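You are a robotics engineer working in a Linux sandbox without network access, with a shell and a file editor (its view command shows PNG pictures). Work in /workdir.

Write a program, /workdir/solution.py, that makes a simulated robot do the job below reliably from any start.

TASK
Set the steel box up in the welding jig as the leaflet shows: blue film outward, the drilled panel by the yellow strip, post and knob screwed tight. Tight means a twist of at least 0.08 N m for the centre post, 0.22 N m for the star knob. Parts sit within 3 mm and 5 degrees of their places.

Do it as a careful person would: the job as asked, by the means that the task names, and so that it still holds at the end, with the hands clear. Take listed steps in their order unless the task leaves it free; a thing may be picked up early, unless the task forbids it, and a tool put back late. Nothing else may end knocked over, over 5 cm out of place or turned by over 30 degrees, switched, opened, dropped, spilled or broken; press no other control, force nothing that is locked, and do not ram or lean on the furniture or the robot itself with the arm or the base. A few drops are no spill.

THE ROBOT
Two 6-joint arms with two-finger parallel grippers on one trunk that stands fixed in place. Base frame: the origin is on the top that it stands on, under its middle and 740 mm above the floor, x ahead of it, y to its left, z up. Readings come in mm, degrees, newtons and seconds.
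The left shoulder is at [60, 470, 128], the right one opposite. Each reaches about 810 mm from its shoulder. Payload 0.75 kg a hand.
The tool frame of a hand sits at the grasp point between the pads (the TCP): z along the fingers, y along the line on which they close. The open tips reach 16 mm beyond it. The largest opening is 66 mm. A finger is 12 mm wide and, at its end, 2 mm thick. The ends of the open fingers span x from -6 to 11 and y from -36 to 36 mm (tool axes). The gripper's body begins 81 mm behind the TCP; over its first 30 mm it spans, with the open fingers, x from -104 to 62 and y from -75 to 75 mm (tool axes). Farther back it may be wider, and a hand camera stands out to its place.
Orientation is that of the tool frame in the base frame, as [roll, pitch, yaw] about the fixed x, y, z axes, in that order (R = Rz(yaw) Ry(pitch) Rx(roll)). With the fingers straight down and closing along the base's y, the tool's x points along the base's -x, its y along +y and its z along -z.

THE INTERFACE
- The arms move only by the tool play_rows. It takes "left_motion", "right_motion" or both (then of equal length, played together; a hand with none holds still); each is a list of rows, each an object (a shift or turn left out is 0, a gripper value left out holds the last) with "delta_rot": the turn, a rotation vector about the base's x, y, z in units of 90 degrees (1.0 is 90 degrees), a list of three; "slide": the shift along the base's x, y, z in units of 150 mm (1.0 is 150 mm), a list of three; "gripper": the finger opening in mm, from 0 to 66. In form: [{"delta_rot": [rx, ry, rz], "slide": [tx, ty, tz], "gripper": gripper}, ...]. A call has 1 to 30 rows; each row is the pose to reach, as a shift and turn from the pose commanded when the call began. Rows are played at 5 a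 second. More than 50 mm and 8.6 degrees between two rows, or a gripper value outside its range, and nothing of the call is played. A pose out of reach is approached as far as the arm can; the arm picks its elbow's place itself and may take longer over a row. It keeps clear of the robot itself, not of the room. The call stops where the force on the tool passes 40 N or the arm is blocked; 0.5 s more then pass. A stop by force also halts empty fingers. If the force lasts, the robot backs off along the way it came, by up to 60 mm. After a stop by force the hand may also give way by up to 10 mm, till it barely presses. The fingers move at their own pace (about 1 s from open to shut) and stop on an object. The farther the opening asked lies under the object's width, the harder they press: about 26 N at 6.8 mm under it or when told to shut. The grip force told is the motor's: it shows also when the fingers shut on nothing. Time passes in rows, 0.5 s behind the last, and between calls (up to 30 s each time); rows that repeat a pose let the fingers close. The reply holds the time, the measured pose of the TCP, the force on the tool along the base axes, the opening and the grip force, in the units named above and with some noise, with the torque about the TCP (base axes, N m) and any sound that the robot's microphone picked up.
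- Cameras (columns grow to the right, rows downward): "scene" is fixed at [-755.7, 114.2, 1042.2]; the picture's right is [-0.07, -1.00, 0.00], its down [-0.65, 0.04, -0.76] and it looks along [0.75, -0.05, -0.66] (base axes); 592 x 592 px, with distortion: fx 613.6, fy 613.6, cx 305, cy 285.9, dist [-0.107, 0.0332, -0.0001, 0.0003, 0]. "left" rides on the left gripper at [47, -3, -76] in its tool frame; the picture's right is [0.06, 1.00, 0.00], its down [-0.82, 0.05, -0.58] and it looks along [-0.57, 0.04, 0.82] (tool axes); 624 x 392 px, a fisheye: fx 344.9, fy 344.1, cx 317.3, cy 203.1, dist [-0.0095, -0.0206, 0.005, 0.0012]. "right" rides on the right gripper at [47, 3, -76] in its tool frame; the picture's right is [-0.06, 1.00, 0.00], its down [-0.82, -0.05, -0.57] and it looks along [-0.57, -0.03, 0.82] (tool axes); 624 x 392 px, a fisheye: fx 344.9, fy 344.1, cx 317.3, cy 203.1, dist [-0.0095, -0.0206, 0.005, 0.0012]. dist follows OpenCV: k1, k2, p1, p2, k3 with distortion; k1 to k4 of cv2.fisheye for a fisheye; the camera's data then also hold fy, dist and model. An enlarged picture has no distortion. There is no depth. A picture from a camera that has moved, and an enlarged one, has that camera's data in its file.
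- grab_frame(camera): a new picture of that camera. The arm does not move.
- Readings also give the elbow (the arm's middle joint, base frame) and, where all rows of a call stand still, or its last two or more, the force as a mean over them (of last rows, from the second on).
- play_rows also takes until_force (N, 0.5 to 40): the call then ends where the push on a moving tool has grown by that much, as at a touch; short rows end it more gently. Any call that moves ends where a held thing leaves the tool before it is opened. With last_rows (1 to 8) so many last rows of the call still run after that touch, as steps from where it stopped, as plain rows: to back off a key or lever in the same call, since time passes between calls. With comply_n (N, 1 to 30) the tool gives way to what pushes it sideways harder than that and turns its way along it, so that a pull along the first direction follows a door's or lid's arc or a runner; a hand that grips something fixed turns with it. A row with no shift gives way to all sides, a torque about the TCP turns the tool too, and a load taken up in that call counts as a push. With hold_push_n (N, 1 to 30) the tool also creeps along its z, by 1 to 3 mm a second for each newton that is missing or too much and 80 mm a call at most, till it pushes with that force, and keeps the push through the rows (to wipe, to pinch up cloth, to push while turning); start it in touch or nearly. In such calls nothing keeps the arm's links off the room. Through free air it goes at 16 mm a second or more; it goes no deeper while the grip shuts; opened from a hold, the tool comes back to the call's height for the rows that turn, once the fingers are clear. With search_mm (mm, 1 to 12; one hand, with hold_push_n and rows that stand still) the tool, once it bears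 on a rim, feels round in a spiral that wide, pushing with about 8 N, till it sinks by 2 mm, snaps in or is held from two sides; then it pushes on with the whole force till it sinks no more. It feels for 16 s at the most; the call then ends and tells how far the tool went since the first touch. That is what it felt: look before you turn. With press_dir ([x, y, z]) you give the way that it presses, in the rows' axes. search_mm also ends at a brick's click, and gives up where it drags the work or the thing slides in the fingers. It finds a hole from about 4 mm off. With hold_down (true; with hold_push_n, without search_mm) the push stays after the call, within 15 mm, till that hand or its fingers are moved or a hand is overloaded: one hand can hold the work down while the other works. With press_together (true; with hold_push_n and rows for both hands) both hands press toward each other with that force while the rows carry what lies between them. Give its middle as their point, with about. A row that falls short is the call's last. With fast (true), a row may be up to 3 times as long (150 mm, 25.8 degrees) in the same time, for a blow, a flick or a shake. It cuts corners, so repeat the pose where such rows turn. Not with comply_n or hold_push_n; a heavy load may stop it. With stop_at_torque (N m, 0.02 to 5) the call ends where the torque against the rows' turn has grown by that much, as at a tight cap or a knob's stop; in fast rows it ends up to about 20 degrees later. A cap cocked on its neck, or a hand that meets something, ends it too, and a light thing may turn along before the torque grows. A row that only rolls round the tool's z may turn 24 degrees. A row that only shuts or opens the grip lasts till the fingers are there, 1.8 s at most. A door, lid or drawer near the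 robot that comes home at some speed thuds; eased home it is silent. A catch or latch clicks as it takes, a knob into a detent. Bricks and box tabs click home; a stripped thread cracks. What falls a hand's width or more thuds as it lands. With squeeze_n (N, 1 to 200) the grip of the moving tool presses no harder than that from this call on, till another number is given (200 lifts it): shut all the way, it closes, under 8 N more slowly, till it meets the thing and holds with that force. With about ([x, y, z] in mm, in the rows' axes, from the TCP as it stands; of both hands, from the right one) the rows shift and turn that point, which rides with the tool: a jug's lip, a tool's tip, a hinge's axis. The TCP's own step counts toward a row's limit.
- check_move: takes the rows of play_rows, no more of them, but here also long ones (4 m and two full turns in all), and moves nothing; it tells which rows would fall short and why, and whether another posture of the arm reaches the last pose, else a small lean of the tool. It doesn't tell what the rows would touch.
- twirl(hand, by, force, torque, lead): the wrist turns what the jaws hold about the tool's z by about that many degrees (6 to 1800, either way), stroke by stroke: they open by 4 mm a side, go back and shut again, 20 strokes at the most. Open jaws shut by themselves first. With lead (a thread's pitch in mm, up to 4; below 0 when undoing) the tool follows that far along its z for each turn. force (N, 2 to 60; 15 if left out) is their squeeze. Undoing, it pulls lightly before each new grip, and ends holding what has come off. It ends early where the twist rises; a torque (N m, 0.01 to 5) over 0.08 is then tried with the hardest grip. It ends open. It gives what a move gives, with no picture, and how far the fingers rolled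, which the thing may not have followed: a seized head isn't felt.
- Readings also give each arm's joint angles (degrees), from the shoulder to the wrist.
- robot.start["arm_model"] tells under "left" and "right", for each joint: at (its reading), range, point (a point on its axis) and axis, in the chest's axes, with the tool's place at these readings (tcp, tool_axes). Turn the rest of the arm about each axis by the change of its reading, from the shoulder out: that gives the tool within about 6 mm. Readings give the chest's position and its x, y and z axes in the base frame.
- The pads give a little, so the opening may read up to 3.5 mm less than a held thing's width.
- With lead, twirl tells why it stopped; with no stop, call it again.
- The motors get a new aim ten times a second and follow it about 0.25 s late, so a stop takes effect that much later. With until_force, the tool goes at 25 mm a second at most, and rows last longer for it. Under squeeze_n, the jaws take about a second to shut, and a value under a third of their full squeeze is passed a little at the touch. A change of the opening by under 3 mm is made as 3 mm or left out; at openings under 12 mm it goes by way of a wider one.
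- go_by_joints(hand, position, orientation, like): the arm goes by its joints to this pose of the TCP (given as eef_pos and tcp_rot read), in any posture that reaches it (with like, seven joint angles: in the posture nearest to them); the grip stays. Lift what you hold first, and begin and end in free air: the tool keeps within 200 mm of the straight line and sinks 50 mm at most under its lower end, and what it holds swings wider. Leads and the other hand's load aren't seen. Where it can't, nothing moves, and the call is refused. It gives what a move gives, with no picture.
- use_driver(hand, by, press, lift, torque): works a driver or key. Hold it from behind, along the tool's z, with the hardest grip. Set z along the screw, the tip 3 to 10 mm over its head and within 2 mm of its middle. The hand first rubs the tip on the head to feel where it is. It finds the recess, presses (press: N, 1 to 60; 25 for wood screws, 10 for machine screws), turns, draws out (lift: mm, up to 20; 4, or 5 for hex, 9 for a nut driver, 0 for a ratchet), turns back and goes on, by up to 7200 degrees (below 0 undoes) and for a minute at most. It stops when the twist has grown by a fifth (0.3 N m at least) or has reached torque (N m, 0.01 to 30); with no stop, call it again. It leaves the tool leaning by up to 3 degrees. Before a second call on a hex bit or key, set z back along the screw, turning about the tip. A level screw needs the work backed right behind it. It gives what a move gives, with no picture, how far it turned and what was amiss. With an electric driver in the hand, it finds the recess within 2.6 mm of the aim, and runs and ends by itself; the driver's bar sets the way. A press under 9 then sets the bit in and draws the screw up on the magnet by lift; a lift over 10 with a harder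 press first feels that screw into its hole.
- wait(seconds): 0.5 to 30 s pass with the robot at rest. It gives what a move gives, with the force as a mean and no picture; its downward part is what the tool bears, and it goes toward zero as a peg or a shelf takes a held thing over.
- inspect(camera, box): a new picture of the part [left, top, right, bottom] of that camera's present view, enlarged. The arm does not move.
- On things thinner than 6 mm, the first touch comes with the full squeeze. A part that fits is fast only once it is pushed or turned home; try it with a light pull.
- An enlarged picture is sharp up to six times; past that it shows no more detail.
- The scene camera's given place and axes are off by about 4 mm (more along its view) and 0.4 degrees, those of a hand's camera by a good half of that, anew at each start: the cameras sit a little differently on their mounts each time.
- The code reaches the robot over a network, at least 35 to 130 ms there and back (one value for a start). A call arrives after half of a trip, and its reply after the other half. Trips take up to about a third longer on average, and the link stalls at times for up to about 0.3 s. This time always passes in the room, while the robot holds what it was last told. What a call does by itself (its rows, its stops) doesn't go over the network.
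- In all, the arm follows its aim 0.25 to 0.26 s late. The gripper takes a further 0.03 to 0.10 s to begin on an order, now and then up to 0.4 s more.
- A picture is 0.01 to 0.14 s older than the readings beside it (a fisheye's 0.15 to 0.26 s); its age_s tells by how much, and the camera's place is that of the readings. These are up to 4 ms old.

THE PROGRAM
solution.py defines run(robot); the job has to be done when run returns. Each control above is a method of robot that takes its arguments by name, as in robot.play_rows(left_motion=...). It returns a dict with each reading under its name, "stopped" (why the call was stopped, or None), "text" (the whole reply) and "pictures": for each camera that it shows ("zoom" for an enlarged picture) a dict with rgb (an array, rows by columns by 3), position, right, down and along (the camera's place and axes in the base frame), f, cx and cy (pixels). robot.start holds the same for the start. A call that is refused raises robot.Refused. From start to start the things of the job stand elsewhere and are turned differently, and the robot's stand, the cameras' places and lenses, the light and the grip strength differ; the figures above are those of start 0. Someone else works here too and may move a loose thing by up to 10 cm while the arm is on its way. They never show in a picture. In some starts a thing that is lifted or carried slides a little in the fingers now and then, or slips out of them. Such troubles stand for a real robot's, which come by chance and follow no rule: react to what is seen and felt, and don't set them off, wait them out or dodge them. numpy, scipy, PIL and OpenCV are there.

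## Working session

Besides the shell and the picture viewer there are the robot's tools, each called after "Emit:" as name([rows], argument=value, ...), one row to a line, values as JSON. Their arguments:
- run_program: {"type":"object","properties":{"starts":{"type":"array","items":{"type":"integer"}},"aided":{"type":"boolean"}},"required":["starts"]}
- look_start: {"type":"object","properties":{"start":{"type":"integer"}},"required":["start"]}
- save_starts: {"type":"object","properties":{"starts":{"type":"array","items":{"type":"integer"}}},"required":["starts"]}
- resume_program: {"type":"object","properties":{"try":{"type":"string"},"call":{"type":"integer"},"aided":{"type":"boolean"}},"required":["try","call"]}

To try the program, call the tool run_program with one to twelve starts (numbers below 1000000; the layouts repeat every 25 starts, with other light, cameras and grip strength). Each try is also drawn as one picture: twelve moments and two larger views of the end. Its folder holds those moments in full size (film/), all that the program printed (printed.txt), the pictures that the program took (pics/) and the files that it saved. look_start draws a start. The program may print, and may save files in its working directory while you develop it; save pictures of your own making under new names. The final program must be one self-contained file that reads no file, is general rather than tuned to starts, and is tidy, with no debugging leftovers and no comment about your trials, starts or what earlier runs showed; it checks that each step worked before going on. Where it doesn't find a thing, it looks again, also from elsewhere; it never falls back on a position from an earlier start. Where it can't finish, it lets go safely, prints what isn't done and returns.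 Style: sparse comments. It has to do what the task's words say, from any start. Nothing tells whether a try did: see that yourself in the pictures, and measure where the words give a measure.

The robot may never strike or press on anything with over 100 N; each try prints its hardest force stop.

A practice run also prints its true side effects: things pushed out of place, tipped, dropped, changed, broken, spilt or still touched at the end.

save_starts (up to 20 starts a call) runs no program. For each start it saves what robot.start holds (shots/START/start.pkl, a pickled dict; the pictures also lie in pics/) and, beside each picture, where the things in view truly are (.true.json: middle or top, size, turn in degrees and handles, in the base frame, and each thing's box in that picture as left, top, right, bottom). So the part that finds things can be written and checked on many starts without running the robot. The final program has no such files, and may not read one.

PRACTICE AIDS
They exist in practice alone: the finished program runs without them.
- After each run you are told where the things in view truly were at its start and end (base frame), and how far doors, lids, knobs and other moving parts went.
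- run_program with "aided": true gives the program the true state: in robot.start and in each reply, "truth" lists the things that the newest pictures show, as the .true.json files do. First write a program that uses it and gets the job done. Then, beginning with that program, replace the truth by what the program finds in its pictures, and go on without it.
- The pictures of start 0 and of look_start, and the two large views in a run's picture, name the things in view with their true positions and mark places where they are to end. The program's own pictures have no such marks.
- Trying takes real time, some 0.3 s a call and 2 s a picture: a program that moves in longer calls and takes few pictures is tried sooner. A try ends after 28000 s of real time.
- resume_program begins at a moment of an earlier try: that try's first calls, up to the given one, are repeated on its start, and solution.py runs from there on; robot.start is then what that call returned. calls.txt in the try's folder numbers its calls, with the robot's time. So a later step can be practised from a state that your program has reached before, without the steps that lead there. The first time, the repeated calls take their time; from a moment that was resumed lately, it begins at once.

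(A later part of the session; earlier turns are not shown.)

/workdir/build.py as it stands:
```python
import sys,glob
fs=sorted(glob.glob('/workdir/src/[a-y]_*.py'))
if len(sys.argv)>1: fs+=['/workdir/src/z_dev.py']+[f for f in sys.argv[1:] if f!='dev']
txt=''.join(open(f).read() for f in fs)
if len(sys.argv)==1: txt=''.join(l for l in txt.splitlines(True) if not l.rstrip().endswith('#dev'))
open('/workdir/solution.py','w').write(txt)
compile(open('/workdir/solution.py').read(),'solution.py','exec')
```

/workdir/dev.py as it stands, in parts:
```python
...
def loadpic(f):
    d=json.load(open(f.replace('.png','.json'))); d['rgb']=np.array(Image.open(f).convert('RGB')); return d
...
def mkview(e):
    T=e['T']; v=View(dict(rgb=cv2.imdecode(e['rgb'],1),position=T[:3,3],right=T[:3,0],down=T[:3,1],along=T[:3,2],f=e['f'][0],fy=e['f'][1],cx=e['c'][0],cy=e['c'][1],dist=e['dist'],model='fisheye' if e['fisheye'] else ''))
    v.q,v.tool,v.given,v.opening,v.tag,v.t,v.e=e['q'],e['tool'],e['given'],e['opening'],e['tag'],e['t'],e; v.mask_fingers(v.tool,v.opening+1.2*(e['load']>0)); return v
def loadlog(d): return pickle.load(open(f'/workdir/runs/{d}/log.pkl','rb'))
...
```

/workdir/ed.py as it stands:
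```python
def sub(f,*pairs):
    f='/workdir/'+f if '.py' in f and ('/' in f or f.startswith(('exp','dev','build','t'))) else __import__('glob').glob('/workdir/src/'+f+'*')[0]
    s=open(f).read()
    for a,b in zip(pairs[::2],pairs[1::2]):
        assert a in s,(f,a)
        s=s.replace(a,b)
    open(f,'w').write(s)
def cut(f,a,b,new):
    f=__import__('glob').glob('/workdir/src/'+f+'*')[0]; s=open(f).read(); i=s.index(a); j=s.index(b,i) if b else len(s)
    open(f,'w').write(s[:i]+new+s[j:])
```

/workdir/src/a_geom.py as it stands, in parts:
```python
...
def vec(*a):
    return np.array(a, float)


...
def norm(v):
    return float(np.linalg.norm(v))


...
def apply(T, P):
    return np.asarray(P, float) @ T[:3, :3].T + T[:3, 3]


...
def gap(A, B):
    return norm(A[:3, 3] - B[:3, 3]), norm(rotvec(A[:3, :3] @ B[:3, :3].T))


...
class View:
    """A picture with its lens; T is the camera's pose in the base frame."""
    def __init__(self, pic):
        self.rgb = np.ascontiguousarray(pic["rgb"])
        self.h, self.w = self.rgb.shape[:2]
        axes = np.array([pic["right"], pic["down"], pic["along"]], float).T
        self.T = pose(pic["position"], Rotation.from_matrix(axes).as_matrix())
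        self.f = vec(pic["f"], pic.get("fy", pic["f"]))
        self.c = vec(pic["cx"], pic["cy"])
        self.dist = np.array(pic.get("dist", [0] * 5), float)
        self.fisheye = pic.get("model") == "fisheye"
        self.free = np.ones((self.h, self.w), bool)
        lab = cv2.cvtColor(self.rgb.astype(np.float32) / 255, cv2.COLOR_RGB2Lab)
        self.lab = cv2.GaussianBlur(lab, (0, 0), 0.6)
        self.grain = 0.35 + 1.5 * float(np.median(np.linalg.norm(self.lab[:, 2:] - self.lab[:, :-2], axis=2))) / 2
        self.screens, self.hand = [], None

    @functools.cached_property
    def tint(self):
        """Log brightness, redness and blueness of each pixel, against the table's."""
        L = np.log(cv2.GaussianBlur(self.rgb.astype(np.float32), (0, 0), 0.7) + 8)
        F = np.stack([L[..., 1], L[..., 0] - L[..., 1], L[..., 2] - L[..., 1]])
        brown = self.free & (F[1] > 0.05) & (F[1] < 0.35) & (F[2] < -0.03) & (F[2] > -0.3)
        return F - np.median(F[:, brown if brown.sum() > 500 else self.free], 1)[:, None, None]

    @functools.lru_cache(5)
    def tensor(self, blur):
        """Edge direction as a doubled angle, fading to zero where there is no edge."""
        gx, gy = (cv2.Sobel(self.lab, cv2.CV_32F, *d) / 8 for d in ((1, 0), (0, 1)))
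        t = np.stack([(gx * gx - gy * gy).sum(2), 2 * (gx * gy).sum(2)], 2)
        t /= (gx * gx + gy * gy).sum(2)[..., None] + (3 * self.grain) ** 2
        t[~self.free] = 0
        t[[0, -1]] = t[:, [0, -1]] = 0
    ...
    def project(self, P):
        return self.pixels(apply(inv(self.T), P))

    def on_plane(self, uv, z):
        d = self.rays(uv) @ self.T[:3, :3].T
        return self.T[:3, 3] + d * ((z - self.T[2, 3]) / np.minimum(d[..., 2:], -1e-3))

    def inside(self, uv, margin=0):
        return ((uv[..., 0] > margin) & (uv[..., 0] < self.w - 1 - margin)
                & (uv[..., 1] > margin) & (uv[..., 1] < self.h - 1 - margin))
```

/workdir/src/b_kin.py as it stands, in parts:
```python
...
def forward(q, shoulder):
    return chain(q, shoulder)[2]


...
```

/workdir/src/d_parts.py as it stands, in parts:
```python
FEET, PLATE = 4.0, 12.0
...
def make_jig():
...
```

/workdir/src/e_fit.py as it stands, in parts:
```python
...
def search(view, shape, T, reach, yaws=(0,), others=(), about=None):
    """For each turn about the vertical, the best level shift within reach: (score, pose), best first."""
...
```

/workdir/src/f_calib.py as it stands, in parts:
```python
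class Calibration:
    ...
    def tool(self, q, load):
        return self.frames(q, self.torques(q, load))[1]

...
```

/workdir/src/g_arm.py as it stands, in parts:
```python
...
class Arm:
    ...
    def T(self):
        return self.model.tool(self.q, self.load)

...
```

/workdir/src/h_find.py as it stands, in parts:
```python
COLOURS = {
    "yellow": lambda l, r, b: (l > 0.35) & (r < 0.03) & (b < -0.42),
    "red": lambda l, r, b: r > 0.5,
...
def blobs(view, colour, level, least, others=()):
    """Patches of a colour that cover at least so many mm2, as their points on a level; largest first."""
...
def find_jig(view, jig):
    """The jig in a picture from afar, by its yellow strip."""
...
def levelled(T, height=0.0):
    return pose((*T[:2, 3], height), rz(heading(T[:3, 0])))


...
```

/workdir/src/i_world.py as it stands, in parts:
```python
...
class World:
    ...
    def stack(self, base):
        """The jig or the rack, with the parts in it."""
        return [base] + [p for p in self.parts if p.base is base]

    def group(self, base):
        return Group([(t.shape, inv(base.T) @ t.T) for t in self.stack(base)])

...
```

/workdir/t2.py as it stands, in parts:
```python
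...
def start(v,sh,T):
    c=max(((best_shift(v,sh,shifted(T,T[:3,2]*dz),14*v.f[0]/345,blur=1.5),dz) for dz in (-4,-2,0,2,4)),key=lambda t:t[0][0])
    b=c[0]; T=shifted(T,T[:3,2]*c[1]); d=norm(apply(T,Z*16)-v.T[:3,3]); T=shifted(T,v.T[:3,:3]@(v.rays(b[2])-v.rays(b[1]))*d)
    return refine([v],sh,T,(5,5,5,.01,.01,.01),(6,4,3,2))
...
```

```bash
cd /workdir; python3 - <<'E'
from ed import *
sub('a_geom','''    @functools.cached_property
    def tint(self):
        """Log brightness, redness and blueness of each pixel, against the table's."""
        L = np.log(cv2.GaussianBlur(self.rgb.astype(np.float32), (0, 0), 0.7) + 8)
        F = np.stack([L[..., 1], L[..., 0] - L[..., 1], L[..., 2] - L[..., 1]])
        brown = self.free & (F[1] > 0.05) & (F[1] < 0.35) & (F[2] < -0.03) & (F[2] > -0.3)
        return F - np.median(F[:, brown if brown.sum() > 500 else self.free], 1)[:, None, None]
''','''    def colours(self):
        """Log brightness, redness and blueness of each pixel."""
        L = np.log(cv2.GaussianBlur(self.rgb.astype(np.float32), (0, 0), 0.7) + 8)
        return np.stack([L[..., 1], L[..., 0] - L[..., 1], L[..., 2] - L[..., 1]])

    def table_warmth(self):
        """How much more red than blue this camera shows the table, which fills most of a picture from well above."""
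        rows, columns = 4 * np.argwhere(self.free[::4, ::4]).T
        P = self.on_plane(np.stack([columns, rows], 1), 0)
        _, r, b = self.colours()[:, rows, columns]
        warmth = (r - b)[np.linalg.norm(P - (300, 200, 0), axis=1) < 450]
        return float(np.median(warmth[warmth > np.percentile(warmth, 75) - 0.12]))

    @functools.cached_property
    def tint(self):
        """The colours against the table's."""
        F = self.colours()
        warmth = self.table_warmth() if self.warmth is None else self.warmth
        brown = self.free & (np.abs(F[1] - F[2] - warmth) < 0.1)
        return F - np.median(F[:, brown if brown.sum() > 500 else self.free], 1)[:, None, None]
''')
sub('a_geom','self.screens, self.hand = [], None','self.screens, self.hand, self.warmth = [], None, None')
E
cat > t73.py <<'E'
from dev import *
seen={}
for d in sorted(glob.glob('runs/0[34]*_start*')):
    if os.path.exists(d+'/log.pkl'): seen[int(d.split('start')[1])]=d
def old(v):
    F=v.colours(); brown = v.free & (F[1] > 0.05) & (F[1] < 0.35) & (F[2] < -0.03) & (F[2] > -0.3)
    return np.median(F[:,brown],1)
new=lambda v:(v.colours()-v.tint)[:,0,0]
jig=make_jig()
for s,d in sorted(seen.items()):
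    try: L=loadlog(d.split('/')[1])
    except Exception as e: continue
    v=View(loadpic(d+'/pics/000_scene.png')); f=find_jig(v,jig)
    es=[e for e in L['log'] if e['kind']=='view' and e['tool'] is not None and e['fisheye']][:17]
    if len(es)<10: print(s,new(v)-old(v),round(f.share,2),f.T[:3,3]); continue
    vs=[mkview(e) for e in es[1:]]; W=np.array([x.table_warmth() for x in vs[:8]])
    for x in vs: x.warmth=np.median(W)
    D=np.array([new(x)-old(x) for x in vs[8:]])
    print(s,'scene',new(v)-old(v),round(f.share,2),f.count,round(gap(f.T,L['jig'])[0]),'hand w %.2f +-%.2f'%(np.median(W),np.ptp(W)),D.min(0),D.max(0))
E
python3 t73.py 2>&1 | cut -c1-170 | tr -s ' '
```

```text
0 scene [ 0. -0. -0.] 0.94 1035 7 hand w 0.26 +-0.01 [-0.01 -0. -0. ] [0. 0. 0.]
4 scene [ 0. -0. -0.] 0.93 1022 13 hand w 0.14 +-0.01 [-0.01 -0. 0. ] [ 0. -0. 0.]
6 scene [ 0. -0. -0.] 0.9 984 12 hand w 0.23 +-0.01 [-0.01 -0. -0. ] [0. 0. 0.]
7 scene [-0. -0. 0.] 0.94 1028 18 hand w 0.27 +-0.01 [-0. -0. -0.] [0. 0. 0.]
8 scene [ 0. 0. -0.] 0.83 910 9 hand w 0.25 +-0.03 [-0.01 -0. -0. ] [0. 0. 0.]
10 scene [ 0. 0. -0.] 0.91 995 15 hand w 0.35 +-0.02 [-0.06 0. -0.02] [-0. 0.02 -0. ]
12 scene [ 0. -0. -0.] 0.91 1001 14 hand w 0.30 +-0.02 [-0. -0. -0.] [0. 0. 0.]
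13 scene [-0. 0. -0.] 0.91 1000 8 hand w 0.23 +-0.02 [-0.01 -0. -0. ] [0. 0. 0.]
14 scene [ 0. 0. -0.] 0.88 970 8 hand w 0.36 +-0.02 [-0.07 0. -0.02] [ 0.01 0.02 -0. ]
15 scene [ 0.01 0. -0. ] 0.94 1035 5 hand w 0.41 +-0.02 [-0.01 0. -0.01] [-0. 0.01 -0. ]
16 scene [-0.01 0. -0. ] 0.92 1013 9 hand w 0.32 +-0.02 [-0.03 -0. -0.01] [-0. 0.01 0. ]
17 scene [ 0. 0. -0.] 0.89 981 8 hand w 0.26 +-0.03 [-0. -0. -0.] [0.01 0. 0. ]
18 scene [ 0. 0. -0.] 0.86 941 6 hand w 0.26 +-0.01 [-0. -0. -0.] [0. 0. 0.]
19 scene [-0. 0. -0.] 0.94 1035 5 hand w 0.28 +-0.03 [-0.01 -0. -0. ] [0. 0. 0.]
20 scene [ 0. 0. -0.] 0.95 1049 35 hand w 0.24 +-0.02 [-0.01 -0. -0. ] [0. 0. 0.]
21 scene [-0. 0. -0.] 0.96 1051 1 hand w 0.26 +-0.01 [-0. -0. -0.] [0. 0. 0.]
22 scene [-0. -0. 0.] 0.94 1036 11 hand w 0.18 +-0.01 [-0.01 -0. 0. ] [ 0. -0. 0.]
23 scene [ 0. 0. -0.] 0.96 1050 14 hand w 0.23 +-0.01 [-0. -0. -0.] [0. 0. 0.]
24 scene [-0. -0. 0.] 0.79 865 17 hand w 0.30 +-0.01 [-0.03 0. -0.01] [ 0. 0.01 -0. ]
25 scene [-0. -0. 0.] 0.96 1050 6 hand w 0.24 +-0.01 [-0.01 -0. 0. ] [0. 0. 0.]
26 scene [-0. -0. 0.] 0.96 1056 17 hand w 0.26 +-0.02 [-0.01 -0. -0. ] [0. 0. 0.]
27 scene [-0. -0. 0.] 0.96 1054 6 hand w 0.28 +-0.02 [-0. -0. -0.] [0. 0. 0.]
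28 scene [-0. -0. 0.] 0.92 1002 8 hand w 0.35 +-0.02 [-0.01 0. -0. ] [ 0. 0. -0.]
29 scene [-0. 0. -0.] 0.91 997 16 hand w 0.39 +-0.01 [-0.06 0. -0.06] [-0. 0.09 -0. ]
30 scene [ 0. -0. -0.] 0.93 1024 11 hand w 0.19 +-0.02 [-0. -0. 0.] [0. 0. 0.]
31 scene [ 0. 0. -0.] 0.83 915 20 hand w 0.31 +-0.01 [-0. -0. -0.] [0. 0. 0.]
32 scene [-0. -0. 0.] 0.93 1015 14 hand w 0.25 +-0.02 [-0. -0. -0.] [0. 0. 0.]
33 scene [-0. -0. 0.] 0.91 998 3 hand w 0.30 +-0.02 [-0.01 -0. -0. ] [0. 0. 0.]
34 scene [ 0. 0. -0.] 0.94 1028 14 hand w 0.31 +-0.01 [-0.07 0. -0.02] [-0. 0.02 -0. ]
35 scene [ 0. 0. -0.] 0.95 1047 12 hand w 0.32 +-0.02 [-0. 0. -0.] [ 0. 0. -0.]
36 scene [ 0. -0. -0.] 0.93 1027 33 hand w 0.40 +-0.02 [-0.11 0. -0.05] [ 0. 0.07 -0. ]
37 scene [-0.01 0.01 -0.01] 0.87 951 8 hand w 0.39 +-0.01 [-0.09 0. -0.03] [ 0. 0.03 -0. ]
38 scene [ 0. -0. -0.] 0.94 1034 7 hand w 0.22 +-0.02 [-0.01 -0. -0. ] [0. 0. 0.]
39 scene [ 0. 0. -0.] 0.95 1042 9 hand w 0.35 +-0.01 [ 0. 0. -0.] [ 0. 0. -0.]
40 scene [ 0. -0. 0.] 0.95 1046 12 hand w 0.28 +-0.02 [-0.01 -0. -0. ] [0. 0. 0.]
41 scene [ 0. 0. -0.] 0.91 1003 5 hand w 0.31 +-0.02 [-0.01 -0. -0. ] [0. 0. 0.]
42 scene [-0. -0. 0.] 0.93 1015 6 hand w 0.23 +-0.03 [-0.01 -0. -0. ] [0.01 0. 0. ]
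43 scene [-0. 0. -0.] 0.68 742 13 hand w 0.28 +-0.02 [-0. -0. -0.] [0. 0. 0.]
44 scene [-0. 0. 0.] 0.95 1045 6 hand w 0.29 +-0.02 [-0. -0. -0.] [0. 0. 0.]
49 scene [ 0. 0. -0.] 0.93 1023 11 hand w 0.30 +-0.02 [-0. -0. -0.] [0. 0. 0.]
50 scene [ 0. 0. -0.] 0.96 1051 13 hand w 0.23 +-0.01 [-0.01 -0. -0. ] [0. 0. 0.]
51 scene [-0.03 0.03 -0.03] 0.95 1035 10 hand w 0.33 +-0.01 [-0.01 0. -0. ] [ 0. 0. -0.]
55 scene [ 0. 0. -0.] 0.93 1023 19 hand w 0.30 +-0.01 [-0. -0. -0.] [0. 0. 0.]
56 scene [-0.04 0.14 -0.12] 0.93 1027 8 hand w 0.37 +-0.01 [-0. 0. -0.] [ 0.01 0. -0. ]
76 scene [ 0. 0. -0.] 0.91 1005 13 hand w 0.34 +-0.01 [-0.05 0. -0.02] [ 0. 0.02 -0. ]
77 scene [-0. 0. -0.] 0.93 1023 11 hand w 0.31 +-0.01 [-0. -0. -0.] [0. 0. 0.]
78 scene [-0. -0. 0.] 0.88 964 15 hand w 0.36 +-0.02 [-0.06 0. -0.02] [ 0. 0.02 -0. ]
79 scene [ 0. 0. -0.] 0.73 799 12 hand w 0.32 +-0.01 [-0. -0. -0.] [0.01 0. 0. ]
80 scene [ 0. 0. -0.] 0.72 789 19 hand w 0.26 +-0.01 [-0. -0. -0.] [0. 0. 0.]
82 scene [ 0. 0. -0.] 0.93 1018 13 hand w 0.29 +-0.02 [-0.01 -0. -0. ] [0. 0. 0.]
83 scene [-0.04 0.03 -0.03] 0.94 1030 4 hand w 0.36 +-0.02 [-0. 0. -0.] [ 0. 0. -0.]
84 scene [-0. -0. 0.] 0.91 997 11 hand w 0.26 +-0.02 [-0.01 -0. -0. ] [0. 0. 0.]
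85 scene [ 0.09 -0.06 0.15] 0.93 1024 10 hand w 0.19 +-0.01 [-0.01 -0. 0. ] [ 0. -0. 0.]
86 scene [-0.02 0.01 -0.01] 0.94 1028 19 hand w 0.24 +-0.01 [-0.01 -0. -0. ] [0. 0. 0.]
87 scene [ 0.01 0. -0. ] 0.92 1011 12 hand w 0.38 +-0.02 [-0.08 0. -0.04] [-0.01 0.04 -0. ]
88 scene [-0. 0. -0.] 0.88 967 12 hand w 0.27 +-0.02 [-0. -0. -0.] [0. 0. 0.]
89 scene [ 0. 0. -0.] 0.94 1038 8 hand w 0.38 +-0.02 [-0. 0. -0.01] [ 0. 0. -0.]
90 scene [ 0. 0. -0.] 0.89 981 14 hand w 0.23 +-0.02 [-0.01 -0. -0. ] [0. 0. 0.]
91 [-0.13 0.14 -0.13] 0.9 [273.02 290.3 6.64]
92 scene [-0. -0. 0.] 0.92 1013 9 hand w 0.18 +-0.02 [-0.01 -0. 0. ] [-0. -0. 0.]
93 scene [-0. -0. 0.] 0.84 920 24 hand w 0.19 +-0.02 [-0. -0. 0.] [-0. -0. 0.]
94 scene [-0. 0. -0.] 0.85 933 8 hand w 0.33 +-0.01 [-0.05 0. -0.01] [-0. 0.01 -0. ]
95 scene [ 0. 0. -0.] 0.96 1049 12 hand w 0.26 +-0.02 [-0.01 -0. -0. ] [0. 0. 0.]
97 scene [ 0. -0. -0.] 0.95 1041 5 hand w 0.27 +-0.01 [-0.01 -0. -0. ] [0. 0. 0.]
98 scene [ 0. -0. -0.] 0.94 1035 20 hand w 0.23 +-0.01 [-0. -0. -0.] [0. 0. 0.]
```

```bash
cd /workdir; cat > t74.py <<'E'
from dev import *
import time
jig=make_jig()
for d in sys.argv[1:]:
    d=d.replace('_','_start'); L=loadlog(d)
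    es=[e for e in L['log'] if e['kind']=='view' and e['tool'] is not None and e['fisheye']][:18]
    out=[]; t=time.time()
    for e in es[-8:]:
        v=mkview(e); v.tool=forward(v.q,vec(60,470,128)); v.T=v.tool@v.given
        f=find_jig(v,jig); out.append('%.2f/%d/%.0f,%.0f'%(f.share,f.count,*gap(levelled(f.T,FEET),L['jig'])))
    print(d,*out,round(time.time()-t))
E
python3 t74.py 042_88 042_89 042_90 042_93 042_94 042_95 042_97 042_98 041_76 041_85
```

```text
042_start88 0.00/0/356,135 0.00/0/356,135 0.00/0/356,135 0.00/0/356,135 0.00/0/356,135 0.00/0/356,135 0.00/0/356,135 0.00/0/356,135 0
042_start89 0.00/0/405,135 0.00/0/405,135 0.00/0/405,135 0.00/0/405,135 0.00/0/405,135 0.00/0/405,135 0.00/0/405,135 0.00/0/405,135 0
042_start90 0.00/0/403,135 0.00/0/403,135 0.00/0/403,135 0.00/0/403,135 0.00/0/403,135 0.00/0/403,135 0.00/0/403,135 0.00/0/403,135 0
042_start93 0.00/0/402,136 0.00/0/402,136 0.00/0/402,136 0.00/0/402,136 0.00/0/402,136 0.00/0/402,136 0.00/0/402,136 0.00/0/402,136 0
042_start94 0.00/0/402,136 0.00/0/402,136 0.00/0/402,136 0.00/0/402,136 0.00/0/402,136 0.00/0/402,136 0.00/0/402,136 0.00/0/402,136 0
042_start95 0.00/0/407,134 0.00/0/407,134 0.00/0/407,134 0.00/0/407,134 0.00/0/407,134 0.00/0/407,134 0.00/0/407,134 0.00/0/407,134 0
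042_start97 0.00/0/452,136 0.00/0/452,136 0.00/0/452,136 0.00/0/452,136 0.00/0/452,136 0.00/0/452,136 0.00/0/452,136 0.00/0/452,136 0
042_start98 0.00/0/396,136 0.00/0/396,136 0.00/0/396,136 0.00/0/396,136 0.00/0/396,136 0.00/0/396,136 0.00/0/396,136 0.00/0/396,136 0
041_start76 0.00/0/444,135 0.00/0/444,135 0.00/0/444,135 0.00/0/444,135 0.00/0/444,135 0.00/0/444,135 0.00/0/444,135 0.00/0/444,135 0
041_start85 0.00/0/404,136 0.00/0/404,136 0.00/0/404,136 0.00/0/404,136 0.00/0/404,136 0.00/0/404,136 0.00/0/404,136 0.00/0/404,136 0
```

```bash
cd /workdir; cat > t75.py <<'E'
from dev import *
for d in sys.argv[1:]:
    d=d.replace('_','_start'); L=loadlog(d)
    es=[e for e in L['log'] if e['kind']=='view' and e['tool'] is not None and e['fisheye']][:18]
    v=View(loadpic(f'runs/{d}/pics/000_scene.png')); T=find_jig(v,make_jig()).T
    P=apply(T,np.array([(x,-96,12) for x in range(-100,101,5)])); uv=v.project(P).round().astype(int)
    print(d,'scene',np.percentile(v.tint[:,uv[:,1],uv[:,0]],(20,50,80),axis=1).T.ravel())
    for e in es[1:18:2]:
        v=mkview(e); P=apply(L['jig'],np.array([(x,-96,12) for x in range(-100,101,5)])); uv=v.project(P); uv=uv[v.inside(uv,2)].round().astype(int); uv=uv[v.free[uv[:,1],uv[:,0]]]
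        if len(uv)>8: print('   ',len(uv),np.percentile(v.tint[:,uv[:,1],uv[:,0]],(20,50,80),axis=1).T.ravel(),[round(a) for a,_ in blobs(v,'yellow',16,50)])
E
python3 t75.py 042_88 042_89 041_85 042_92
```

```text
042_start88 scene [ 0.65  0.78  0.81 -0.1  -0.08 -0.06 -0.7  -0.65 -0.59]
    41 [ 0.69  0.79  0.85 -0.14 -0.08 -0.05 -0.73 -0.63 -0.46] [2427]
    37 [ 0.6   0.72  0.73 -0.14 -0.12 -0.06 -0.54 -0.5  -0.46] [1981]
    41 [ 0.6   0.73  0.74 -0.14 -0.13 -0.07 -0.65 -0.55 -0.51] [2310]
042_start89 scene [ 0.6   0.73  0.75 -0.15 -0.14 -0.09 -0.7  -0.57 -0.52]
    13 [ 0.49  0.53  0.56 -0.18 -0.17 -0.17 -0.19 -0.16 -0.11] []
    41 [ 0.62  0.68  0.68 -0.18 -0.18 -0.14 -0.61 -0.46 -0.25] [1210, 565, 129]
    35 [ 0.56  0.56  0.57 -0.19 -0.19 -0.18 -0.44 -0.29 -0.16] [90, 56]
    41 [ 0.6   0.66  0.66 -0.19 -0.19 -0.15 -0.66 -0.41 -0.35] [1048]
041_start85 scene [ 0.56  0.66  0.67 -0.09 -0.08 -0.06 -0.65 -0.54 -0.44]
    28 [ 0.16  0.18  0.21 -0.16 -0.16 -0.15  0.13  0.14  0.14] [635]
    41 [ 0.64  0.73  0.78 -0.1  -0.07 -0.04 -0.72 -0.68 -0.55] [2666]
    34 [ 0.6   0.68  0.72 -0.12 -0.09 -0.05 -0.55 -0.52 -0.45] [1312, 194]
    41 [ 0.57  0.69  0.72 -0.12 -0.1  -0.04 -0.71 -0.63 -0.53] [2601]
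042_start92 scene [ 0.63  0.74  0.75 -0.13 -0.12 -0.08 -0.63 -0.53 -0.44]
    14 [ 0.66  0.68  0.68 -0.11 -0.11 -0.11 -0.48 -0.43 -0.42] [1140, 62]
    41 [ 0.68  0.75  0.84 -0.1  -0.04 -0.03 -0.86 -0.71 -0.6 ] [2937]
    33 [ 0.6   0.63  0.63 -0.1  -0.1  -0.07 -0.53 -0.48 -0.33] [789, 178]
    41 [ 0.59  0.7   0.74 -0.11 -0.09 -0.05 -0.67 -0.64 -0.55] [2600]
```

```bash
cd /workdir; python3 - <<'E'
from ed import *
sub('h_find','(l > 0.35) & (r < 0.03) & (b < -0.42)','(l > 0.3) & (r < 0.03) & (b < -0.34)')
E
sed -i 's/es\[-8:\]/es[1:9:2]/' t74.py; python3 build.py dev; python3 t74.py 042_88 042_89 042_90 042_93 042_94 042_95 042_97 042_98 041_76 041_85; python3 t73.py | awk '{print $1, $(NF-14), $(NF-13), $(NF-12)}' >/dev/null; cat > t76.py <<'E'
from dev import *
jig=make_jig(); out=[]
fs={int(re.search(r'start(\d+)',f).group(1)):f for f in sorted(glob.glob('runs/*/pics/000_scene.png'))} if (re:=__import__('re')) else 0
for s,f in sorted(fs.items()):
    v=View(loadpic(f)); F=find_jig(v,jig); out.append('%d:%.2f'%(s,F.share))
print(*out)
E
python3 t76.py
```

```text
042_start88 0.00/0/356,135 0.95/851/5,1 0.95/804/10,1 0.97/948/7,2 2
042_start89 0.00/0/405,135 0.93/812/5,2 0.00/0/405,135 0.94/925/4,1 1
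042_start90 0.95/722/15,4 0.95/830/14,4 0.96/763/8,4 0.96/937/8,4 2
042_start93 0.92/836/20,2 0.92/784/30,2 0.83/679/26,2 0.93/920/27,2 2
042_start94 0.69/523/19,3 0.93/791/21,3 0.94/772/16,3 0.95/942/15,2 2
042_start95 0.86/643/31,0 0.91/783/36,0 0.56/454/34,0 0.92/898/32,0 2
042_start97 0.92/782/18,1 0.93/782/27,1 0.94/882/19,1 0.93/858/25,1 2
042_start98 0.94/855/31,2 0.93/813/34,2 0.95/755/35,2 0.86/844/32,1 2
041_start76 0.96/819/15,0 0.95/786/17,0 0.96/911/15,1 0.95/863/17,0 2
041_start85 0.92/730/25,2 0.93/804/23,2 0.94/763/21,2 0.93/914/20,1 2
0:0.94 1:0.95 2:0.93 3:0.83 4:0.93 5:0.63 6:0.90 7:0.94 8:0.83 9:0.94 10:0.90 11:0.93 12:0.91 13:0.91 14:0.88 15:0.94 16:0.92 17:0.89 18:0.86 19:0.94 20:0.95 21:0.96 22:0.94 23:0.96 24:0.79 25:0.96 26:0.96 27:0.96 28:0.91 29:0.91 30:0.94 31:0.83 32:0.93 33:0.91 34:0.94 35:0.95 36:0.93 37:0.87 38:0.94 39:0.95 40:0.95 41:0.91 42:0.93 43:0.68 44:0.95 49:0.93 50:0.96 51:0.95 55:0.93 56:0.93 75:0.91 76:0.91 77:0.93 78:0.88 79:0.73 80:0.72 82:0.93 83:0.94 84:0.91 85:0.93 86:0.94 87:0.92 88:0.88 89:0.95 90:0.89 91:0.89 92:0.92 93:0.84 94:0.85 95:0.96 97:0.95 98:0.94awk: cmd. line:1: (FILENAME=- FNR=59) fatal: attempt to access field -6
```

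```bash
cd /workdir; ls; wc -l src/*; cat src/h_find.py
```

```text
backups
build.py
calfit.py
dev.py
e1.py
e2.py
ed.py
exp1.py
exp2.py
exp3.py
exp4.py
exp5.py
exp6.py
exp7.py
exp_lib.py
explore_lib.py
hv.py
jigfit.py
jigobs2.pkl
lint.py
mont.py
mv.py
pics
runs
shots
sights.pkl
solution.py
src
start0
sv.py
t1.py
t10.py
t11.py
t12.py
t13.py
t14.py
t15.py
t16.py
t17.py
t18.py
t19.py
t2.py
t20.py
t21.py
t22.py
t23.py
t24.py
t25.py
t26.py
t27.py
t28.py
t29.py
t3.py
t30.py
t31.py
t32.py
t33.py
t34.py
t35.py
t36.py
t37.py
t38.py
t39.py
t4.py
t40.py
t41.py
t42.py
t43.py
t44.py
t45.py
t46.py
t47.py
t48.py
t49.py
t5.py
t50.py
t51.py
t52.py
t53.py
t54.py
t55.py
t56.py
t57.py
t58.py
t59.py
t6.py
t60.py
t61.py
t62.py
t63.py
t64.py
t65.py
t66.py
t67.py
t68.py
t69.py
t7.py
t70.py
t71.py
t72.py
t73.py
t74.py
t75.py
t76.py
t8.py
t9.py
tab.py
   203 src/a_geom.py
    41 src/b_kin.py
   124 src/c_shape.py
   138 src/d_parts.py
   110 src/d_things.py
   169 src/e_fit.py
    89 src/f_calib.py
   242 src/g_arm.py
   314 src/h_find.py
   207 src/i_world.py
   170 src/j_plan.py
   290 src/k_eyes.py
   216 src/l_hands.py
   232 src/m_job.py
    77 src/z_dev.py
  2622 total


COLOURS = {
    "yellow": lambda l, r, b: (l > 0.3) & (r < 0.03) & (b < -0.34),
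    "red": lambda l, r, b: r > 0.5,
    "ochre": lambda l, r, b: (l > -0.5) & (l < 0.6) & (r > 0.01) & (r < 0.3) & (b < -0.32),
    "tan": lambda l, r, b: (l > 0.15) & (r > -0.04) & (r < 0.15) & (b < -0.08) & (b > -0.32),
    "blue": lambda l, r, b: (r < -0.25) & (b > 0.26),
    "white": lambda l, r, b: (l > 0.42) & (r < -0.07) & (b > 0.03),
    "black": lambda l, r, b: (l < 0.2) & (r < -0.06) & (r > -0.25) & (b > 0.05),
    "grey": lambda l, r, b: (r < -0.07) & (r > -0.22) & (b > 0.07),
}
LOOSE = (10, 10, 10, 3, 3, 3)


def blobs(view, colour, level, least, others=()):
    """Patches of a colour that cover at least so many mm2, as their points on a level; largest first."""
    eye = view.T[:3, 3]
    mask = COLOURS[colour](*view.tint) & view.free
    P = view.on_plane(np.argwhere(mask)[:, ::-1], level)
    mask[mask] = (np.abs(P).max(1) < 900) & ~screened(P, eye, others, 3)
    _, labels, stats, _ = cv2.connectedComponentsWithStats(mask.astype(np.uint8))
    found = []
    for k in np.flatnonzero(stats[1:, 4] >= 12) + 1:
        P = view.on_plane(np.argwhere(labels == k)[:, ::-1], level)
        area = float((np.linalg.norm(eye - P, axis=1) ** 3).sum() / (eye[2] - level) / view.f[0] ** 2)
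        if area > least:
            found.append((area, P))
    return sorted(found, key=lambda f: -f[0])


def long_axis(P):
    return np.linalg.eigh(np.cov(P[:, :2].T))[1][:, 1]


def find_jig(view, jig):
    """The jig in a picture from afar, by its yellow strip."""
    tries = []
    for _, P in blobs(view, "yellow", FEET + PLATE, 300)[:3]:
        for flip in (0, 180):
            R = rz(heading(long_axis(P)) + flip)
            for along in (-60, 0, 60):
                T = pose(P.mean(0) + R @ vec(along, 96, -PLATE), R)
                tries += search(view, jig, T, 35, (-4, -2, 0, 2, 4))[:1]
    tries.sort(key=lambda t: -t[0])
    return best(refine([view], jig, T, (20, 20, 6, 0.4, 0.4, 5), (4, 3, 2)) for _, T in tries[:4])


def find_fingertips(view, opening):
    """How far the fingertips lie from where the camera's given place puts them."""
    tips = make_fingertips(opening)
    view.free[:] = True
    fits = []
    for depth in (-6, -2, 2, 6):
        T = view.tool @ pose(Z * depth)
        _, start, end = best_shift(view, tips, T, view.f[0] / 10, blur=2.7)
        T = pose(swing(view, T, start, end)[:3, 3], T[:3, :3])
        fits.append(refine([view], tips, T, (5, 5, 5, 0.01, 0.01, 0.01), (6, 4, 3, 2)))
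    return best(fits)


def find_leaflet(views, leaflet, centre):
    """The leaflet's stand, as a white slope above the table that faces the work."""
    x, s = (a.ravel() for a in np.meshgrid(np.linspace(-200, 200, 9), (0.04, 0.3, 0.6, 0.95)))
    face = np.stack([x, 150 * s - 97, 260 * s + 2], 1)
    beside = np.vstack([face[:9] * (1, 1, 0) - Y * 15, face[[0, 8, 9, 17]] * (1.15, 1, 1)])
    maps = []
    for view in views:
        l, r, b = view.tint
        white = np.where(view.free, ((l > 0.3) & (r < -0.05) & (b > 0.02)) - 0.5, 0).astype(np.float32)
        white[[0, -1]] = white[:, [0, -1]] = 0
        maps.append(cv2.GaussianBlur(white, (0, 0), 2))

    def scores(tries):
        c, s = np.cos(np.radians(tries[:, 2:])), np.sin(np.radians(tries[:, 2:]))
        x, y, z = np.vstack([face, beside]).T
        P = np.stack([tries[:, :1] + c * x - s * y, tries[:, 1:2] + s * x + c * y, 0 * c + z], -1)
        white = sum(sample(m, view.project(P)) for m, view in zip(maps, views))
        return white[:, :len(face)].mean(1) - white[:, len(face):].mean(1) + 0.5 * white[:, :9].mean(1)

    tries = np.array([(*(centre + rz(a) @ X * r)[:2], a - 90 + turn) for r in range(220, 520, 20)
                      for a in range(-180, 180, 4) for turn in range(-30, 31, 10)])
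    for size in (12, 6, 3):
        top = tries[np.argsort(-scores(tries))[:6]]
        steps = np.stack(np.meshgrid(*[np.arange(-2, 3)] * 3), -1).reshape(-1, 3) * (size, size, size / 4)
        tries = (top[:, None] + steps).reshape(-1, 3)
    x, y, yaw = tries[scores(tries).argmax()]
    return refine(views, leaflet, pose((x, y, 0), rz(yaw)), (10, 10, 1, 0.2, 0.2, 3), (6, 4, 3))


def shown(view, thing, T, others):
    """The pixels of a thing's skin that nothing else hides, and their share of the whole."""
    P = apply(T, thing.skin)
    uv = view.project(P)
    keep = view.inside(uv, 2) & ((P - view.T[:3, 3]) @ view.T[:3, 2] > 5)
    uv = uv[keep].round().astype(int)
    uv = uv[view.free[uv[:, 1], uv[:, 0]] & ~screened(P[keep], view.T[:3, 3], others, -1)]
    return uv, len(uv) / len(P)


def coloured(view, thing, T, others):
    """How much of a thing's place in the picture has its colour."""
    centre = apply(T, thing.middle)
    uv, _ = shown(view, thing, pose(centre, 0.85 * np.eye(3)) @ pose(-centre) @ T, others)
    return float(COLOURS[thing.colour](*view.tint[:, uv[:, 1], uv[:, 0]]).mean()) if len(uv) else 0.0


def polish(view, thing, T, others, sigma=None):
    """Fit a thing that lies about as supposed."""
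    scale = view.f[0] / norm(T[:3, 3] - view.T[:3, 3])
    reaches = (12, 8, 5, 3, 2) if scale > 2.5 else (6, 4, 3, 2) if scale > 1.2 else (3, 3, 2)
    sigma = sigma or (8, 8, 1.5 if thing.radius > 30 or scale > 1.9 else 0.12, 0.3, 0.3, 9)
    return refine([view], thing.shape, T, sigma, reaches, others, pose(apply(T, thing.middle)))


def to_ground(view, thing, T, levels):
    """The shift along the line of sight that puts a thing on the nearest level."""
    ray, low = apply(T, thing.middle) - view.T[:3, 3], thing.lowest(T)
    return ray * min((level - low for level in levels), key=abs) / min(ray[2], -1)


def grounded(view, thing, fit, levels, others):
    """One picture tells the distance of a small thing badly; but it lies on a level, and not inside another thing."""
    shift = to_ground(view, thing, fit.T, levels)
    if thing.radius < 30:
        fit.score -= fit.count * min(0.5, (shift[2] / 20) ** 2)
        fit.T = shifted(fit.T, 0.75 * shift * (abs(shift[2]) < 10))
        P = apply(fit.T, thing.skin)
        fit.score -= fit.count * min(0.4, screened(P, P + 0.01, others, -2).mean())
    return fit


def polish_propped(view, thing, T, others, levels):
    """Fit a thing that may be tilted."""
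    fit = resting = polish(view, thing, T, others, (8, 8, 5, 9, 9, 9))
    for _ in range(2):
        T = shifted(resting.T, to_ground(view, thing, resting.T, levels))
        resting = polish(view, thing, T, others, (8, 8, 0.2, 4, 4, 4))
    fit = resting if resting.score > fit.score - 0.12 * fit.count else fit
    # A slight tilt of a small thing is more often a trick of the picture, the more so where its side is dark.
    if thing.radius < 30 and abs(thing.askew(fit.T)) < (24 if thing.colour == "black" else 12):
        righting = rot(unit(np.cross(fit.T[:3, 2], Z)) * thing.askew(fit.T))
        fit = polish(view, thing, turned(fit.T, righting, apply(fit.T, thing.middle)), others)
    return grounded(view, thing, fit, levels, others)


def polish_standing(view, panel, others):
    """Fit a panel in a slot, where it may have come to lean."""
    def leaning(turn):
        return refine([view], panel.shape, panel.T @ pose(R=rot(X * turn)), (1.5, 0.7, 0.1, 1, 0.05, 0.7), (6, 4, 3, 2), others)

    fit = leaning(0)
    other = best(leaning(turn) for turn in (-2, 2, -4, 4, -6, 6) if fit.share < 0.85)
    return other if other.share > fit.share + 0.1 else fit


def fit_at(view, thing, spot, reach, levels, others):
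    """The best fit of a thing that lies in any of its ways near the line of sight to a spot."""
    eye = view.T[:3, 3]
    fits = []
    for R, period in thing.rests:
        tries = []
        for level in levels:
            height = apply(thing.lying(R, spot, level), thing.middle)[2]
            centre = eye + (spot - eye) * (height - eye[2]) / (spot[2] - eye[2])
            yaws = np.arange(0, period, min(12, 280 / thing.radius))
            tries += search(view, thing.shape, thing.lying(R, centre, level), reach, yaws, others, centre)[:2]
        fits += [grounded(view, thing, polish(view, thing, T, others), levels, others) for _, T in tries]
        if best(fits).share > 0.88 and len(fits) <= 2 * len(levels) and thing.radius > 30:
            break
    large = thing.radius * view.f[0] / norm(spot - eye) > 25

    def try_propped(starts):
        fit = best(fits)
        for T in starts:
            propped = polish_propped(view, thing, T, others, levels)
            if propped.score > fit.score + 0.15 * fit.count and (thing.radius > 30 or propped.share > fit.share + 0.06):
                fits.append(propped)

    if isinstance(thing, Part) and 0.3 < best(fits).share < (0.88 if large else 0.6):
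        tilts = [0 * Z] + [rz(a) @ X * 330 / thing.radius for a in range(0, 360, 60)]
        try_propped([shifted(turned(start.T, rot(tilt), apply(start.T, thing.middle)), unit(eye - spot) * 4)
                     for start in sorted(fits, key=lambda f: -f.score)[:2] for tilt in tilts])
    if isinstance(thing, Part) and large and thing.radius < 70 and 0.3 < best(fits).share < 0.8:
        try_propped(tumbled(view, thing, apply(best(fits).T, thing.middle), max(levels), others))
    return best(fits)


def fit_anew(view, thing, levels, others):
    """The best fit of a thing where it is supposed to be, or at a patch of its colour beside that place."""
    spots = [P.mean(0) for _, P in blobs(view, thing.colour, thing.centre[2], 0.3 * thing.radius ** 2, others)]
    beside = [spot for spot in spots if 5 < norm(spot - thing.centre) < 2 * thing.radius][:1]
    return best([fit_at(view, thing, thing.centre, 8, levels, others)]
                + [fit_at(view, thing, spot, 0.3 * thing.radius, levels, others) for spot in beside])


def tumbled(view, thing, spot, level, others):
    """The likeliest poses of a part that may have fallen any way up."""
    eye, tries = view.T[:3, 3], []
    for tilt in range(0, 181, 20):
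        for spin in np.arange(0, thing.period, 20 / max(0.01, math.sin(math.radians(tilt)))):
            R = rot(X * tilt) @ rz(spin)
            height = apply(thing.lying(R, spot, level), thing.middle)[2]
            centre = eye + (spot - eye) * (height - eye[2]) / (spot[2] - eye[2])
            tries += search(view, thing.shape, thing.lying(R, centre, level), 12, range(0, 360, 15), others, centre)[:1]
    return [T for _, T in sorted(tries, key=lambda t: -t[0])[:12]]


def find_things(views, thing, world, count=1):
    """Poses of things of one kind, from patches of their colour that nothing known explains."""
    others = world.screens(thing)
    masks = world.screens(thing, world.board)
    size = np.prod(np.sort(np.ptp(thing.skin, axis=0))[1:])
    patches = []
    tops = [0.0] + [top for _, top in world.tops(thing)] * (thing.last is not None)
    for view, top in itertools.product(views, tops):
        for area, P in blobs(view, thing.colour, top + thing.middle[2], 0.15 * size, masks):
            spot = P.mean(0)
            T = thing.lying(thing.rests[0][0], spot, top)
            if area < 3.5 * size and spot[0] > -170 and norm(spot[:2] - world.shoulder[:2]) < 880 and top in [0] + world.levels(spot, thing):
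                whole = shown(view, thing, T, others)[1] * min(1.0, area / size + 0.4)
                patches.append((whole ** 3 / norm(spot - view.T[:3, 3]), view, spot))
    found, tried = [], []
    twins = [t.centre for t in world.known(thing) if t.name == thing.name]
    for _, view, spot in sorted(patches, key=lambda p: -p[0])[:12 * count]:
        taken = [apply(f.T, thing.middle) for f in found if f.share > 0.8]
        if sum(norm(spot - s) < 25 for s in tried) < 2 and all(norm((spot - s)[:2]) > thing.radius for s in taken):
            tried.append(spot)
            fit = fit_at(view, thing, spot, 0.3 * thing.radius, world.levels(spot, thing), others)
            fit.share *= min(1.0, 0.4 + shown(view, thing, fit.T, others)[1])
            new = all(norm(apply(fit.T, thing.middle) - centre) > 0.5 * thing.radius for centre in twins)
            doubts = (abs(thing.askew(fit.T)) > 8) + sum(norm(spot - place) < thing.radius for place in thing.not_at)
            if new and fit.share > 0.55 + 0.1 * min(2, doubts) and fit.count > 40 and coloured(view, thing, fit.T, others) > 0.4:
                found.append(fit)
            if sum(f.share > 0.8 for f in found) == count:
                break
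    poses = []
    for fit in sorted(found, key=lambda f: -f.share):
        if all(norm(apply(fit.T, thing.middle) - apply(T, thing.middle)) > thing.radius for T in poses):
            poses.append(fit.T)
    return poses[:count]


def clearest(views, thing, T, others, count):
    """The pictures that show a thing best."""
    ranks = [shown(v, thing, T, others)[1] ** 3 / norm(apply(T, thing.middle) - v.T[:3, 3]) for v in views]
    return [views[k] for k in np.argsort(ranks)[::-1][:count] if ranks[k] > 1e-4]


def find_on_peg(views, post, world):
    others, options = world.screens(post), []
    for side in (-75, 75):
        T = pose(apply(world.board.T, (side, 0, 12)))
        fits = [polish(view, post, U, others) for view in clearest(views, post, T, others, 3)
                for _, U in search(view, post.shape, T, 6, others=others)]
        options += [(np.mean([f.share for f in fits]), best(fits))] if fits else []
    fit = max(options, key=lambda o: o[0], default=(0, best([])))[1]
    return fit.T if fit.share > 0.55 else None


def find_on_jig(views, post, world):
    """The post standing or lying on the plate, from which its colour does not set it off."""
    others, jig, tries = world.screens(post), world.jig, []
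    for view in clearest(views, jig, jig.T, [], 1):
        for (R, period), x, y in itertools.product(post.rests, range(-100, 101, 40), range(-80, 81, 40)):
            T = post.lying(R, apply(jig.T, (x, y, 0)), FEET + PLATE)
            tries += search(view, post.shape, T, 22, range(0, period, 5), others, apply(T, post.middle))[:1]
        tries = [(score, T) for score, T in tries if coloured(view, post, T, others) > 0.7]
    fit = best(refine(clearest(views, post, T, others, 3), post.shape, T, (5, 5, 0.3, 0.3, 0.3, 5), (5, 4, 3, 2), others,
                      pose(apply(T, post.middle))) for _, T in sorted(tries, key=lambda t: -t[0])[:12])
    return fit.T if fit.share > 0.54 and fit.count > 150 else None


def levelled(T, height=0.0):
    return pose((*T[:2, 3], height), rz(heading(T[:3, 0])))


def find_rack(views, world):
    """The rack, by the blue panels that stand in it."""
    others = world.screens(world.rack, *world.panels)
    row = make_rack()
    for x in RACK_SLOTS:
        row.boxes.append((vec(x - 1, -50, 10), vec(x + 1, 50, 80)))
        for side in (1, -1):
            for z, face in ((80, Z), (72.5, X * side)):
                row.line((x + side, -42, z), (x + side, 42, z), face)
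    patches, fits = [], []
    for view in views:
        found = [P for area, P in blobs(view, "blue", 50, 500, others)
                 if area < 40000 and norm(P.mean(0) - world.shoulder) < 700]
        groups = [np.vstack([Q for Q in found if norm(Q.mean(0) - P.mean(0)) < 170]) for P in found]
        patches += [(view, max(groups, key=len))] if groups else []
    for view, P in sorted(patches, key=lambda p: -len(p[1]))[:3]:
        for _, T in search(view, row, pose(P.mean(0) * (1, 1, 0)), 50, range(0, 180, 4), others)[:2]:
            fits += [refine([view], row, T @ pose(X * step), (8, 8, 0.1, 0.02, 0.02, 4), (4, 3, 2), others)
                     for step in (-46, 0, 46)]
    return levelled(best(fits).T) if best(fits).share > 0.5 else None


def sort_panels(views, panels, world):
    """Which panel stands in which slot of the rack, and which way its film faces."""
    slots = [world.rack.T @ slot for slot in world.free_slots()]
    scores = np.zeros((len(slots), len(panels), 2))
    for i, slot in enumerate(slots):
        others = world.screens(*panels) + [(world.short[0].shape, T) for T in slots if T is not slot]
        for view in clearest(views, world.plain, slot, others, 5):
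            for j, k in np.ndindex(len(panels), 2):
                T = slot @ pose(R=rz(180 * k))
                fit = refine([view], panels[j].shape, T, (2, 2, 1, 0.3, 0.3, 0.5), (3, 2), others)
                facing = unit(view.T[:3, 3] - T[:3, 3]) @ T[:3, 1]
                scores[i, j, k] += max(fit.score, -100) + 600 * facing * (coloured(view, panels[j], T, others) - 0.2)
    for i, j in zip(*linear_sum_assignment(-scores.max(2))):
        if scores[i, j].max() > 100:
            panels[j].T, panels[j].base = slots[i] @ pose(R=rz(180 * scores[i, j].argmax())), world.rack
```

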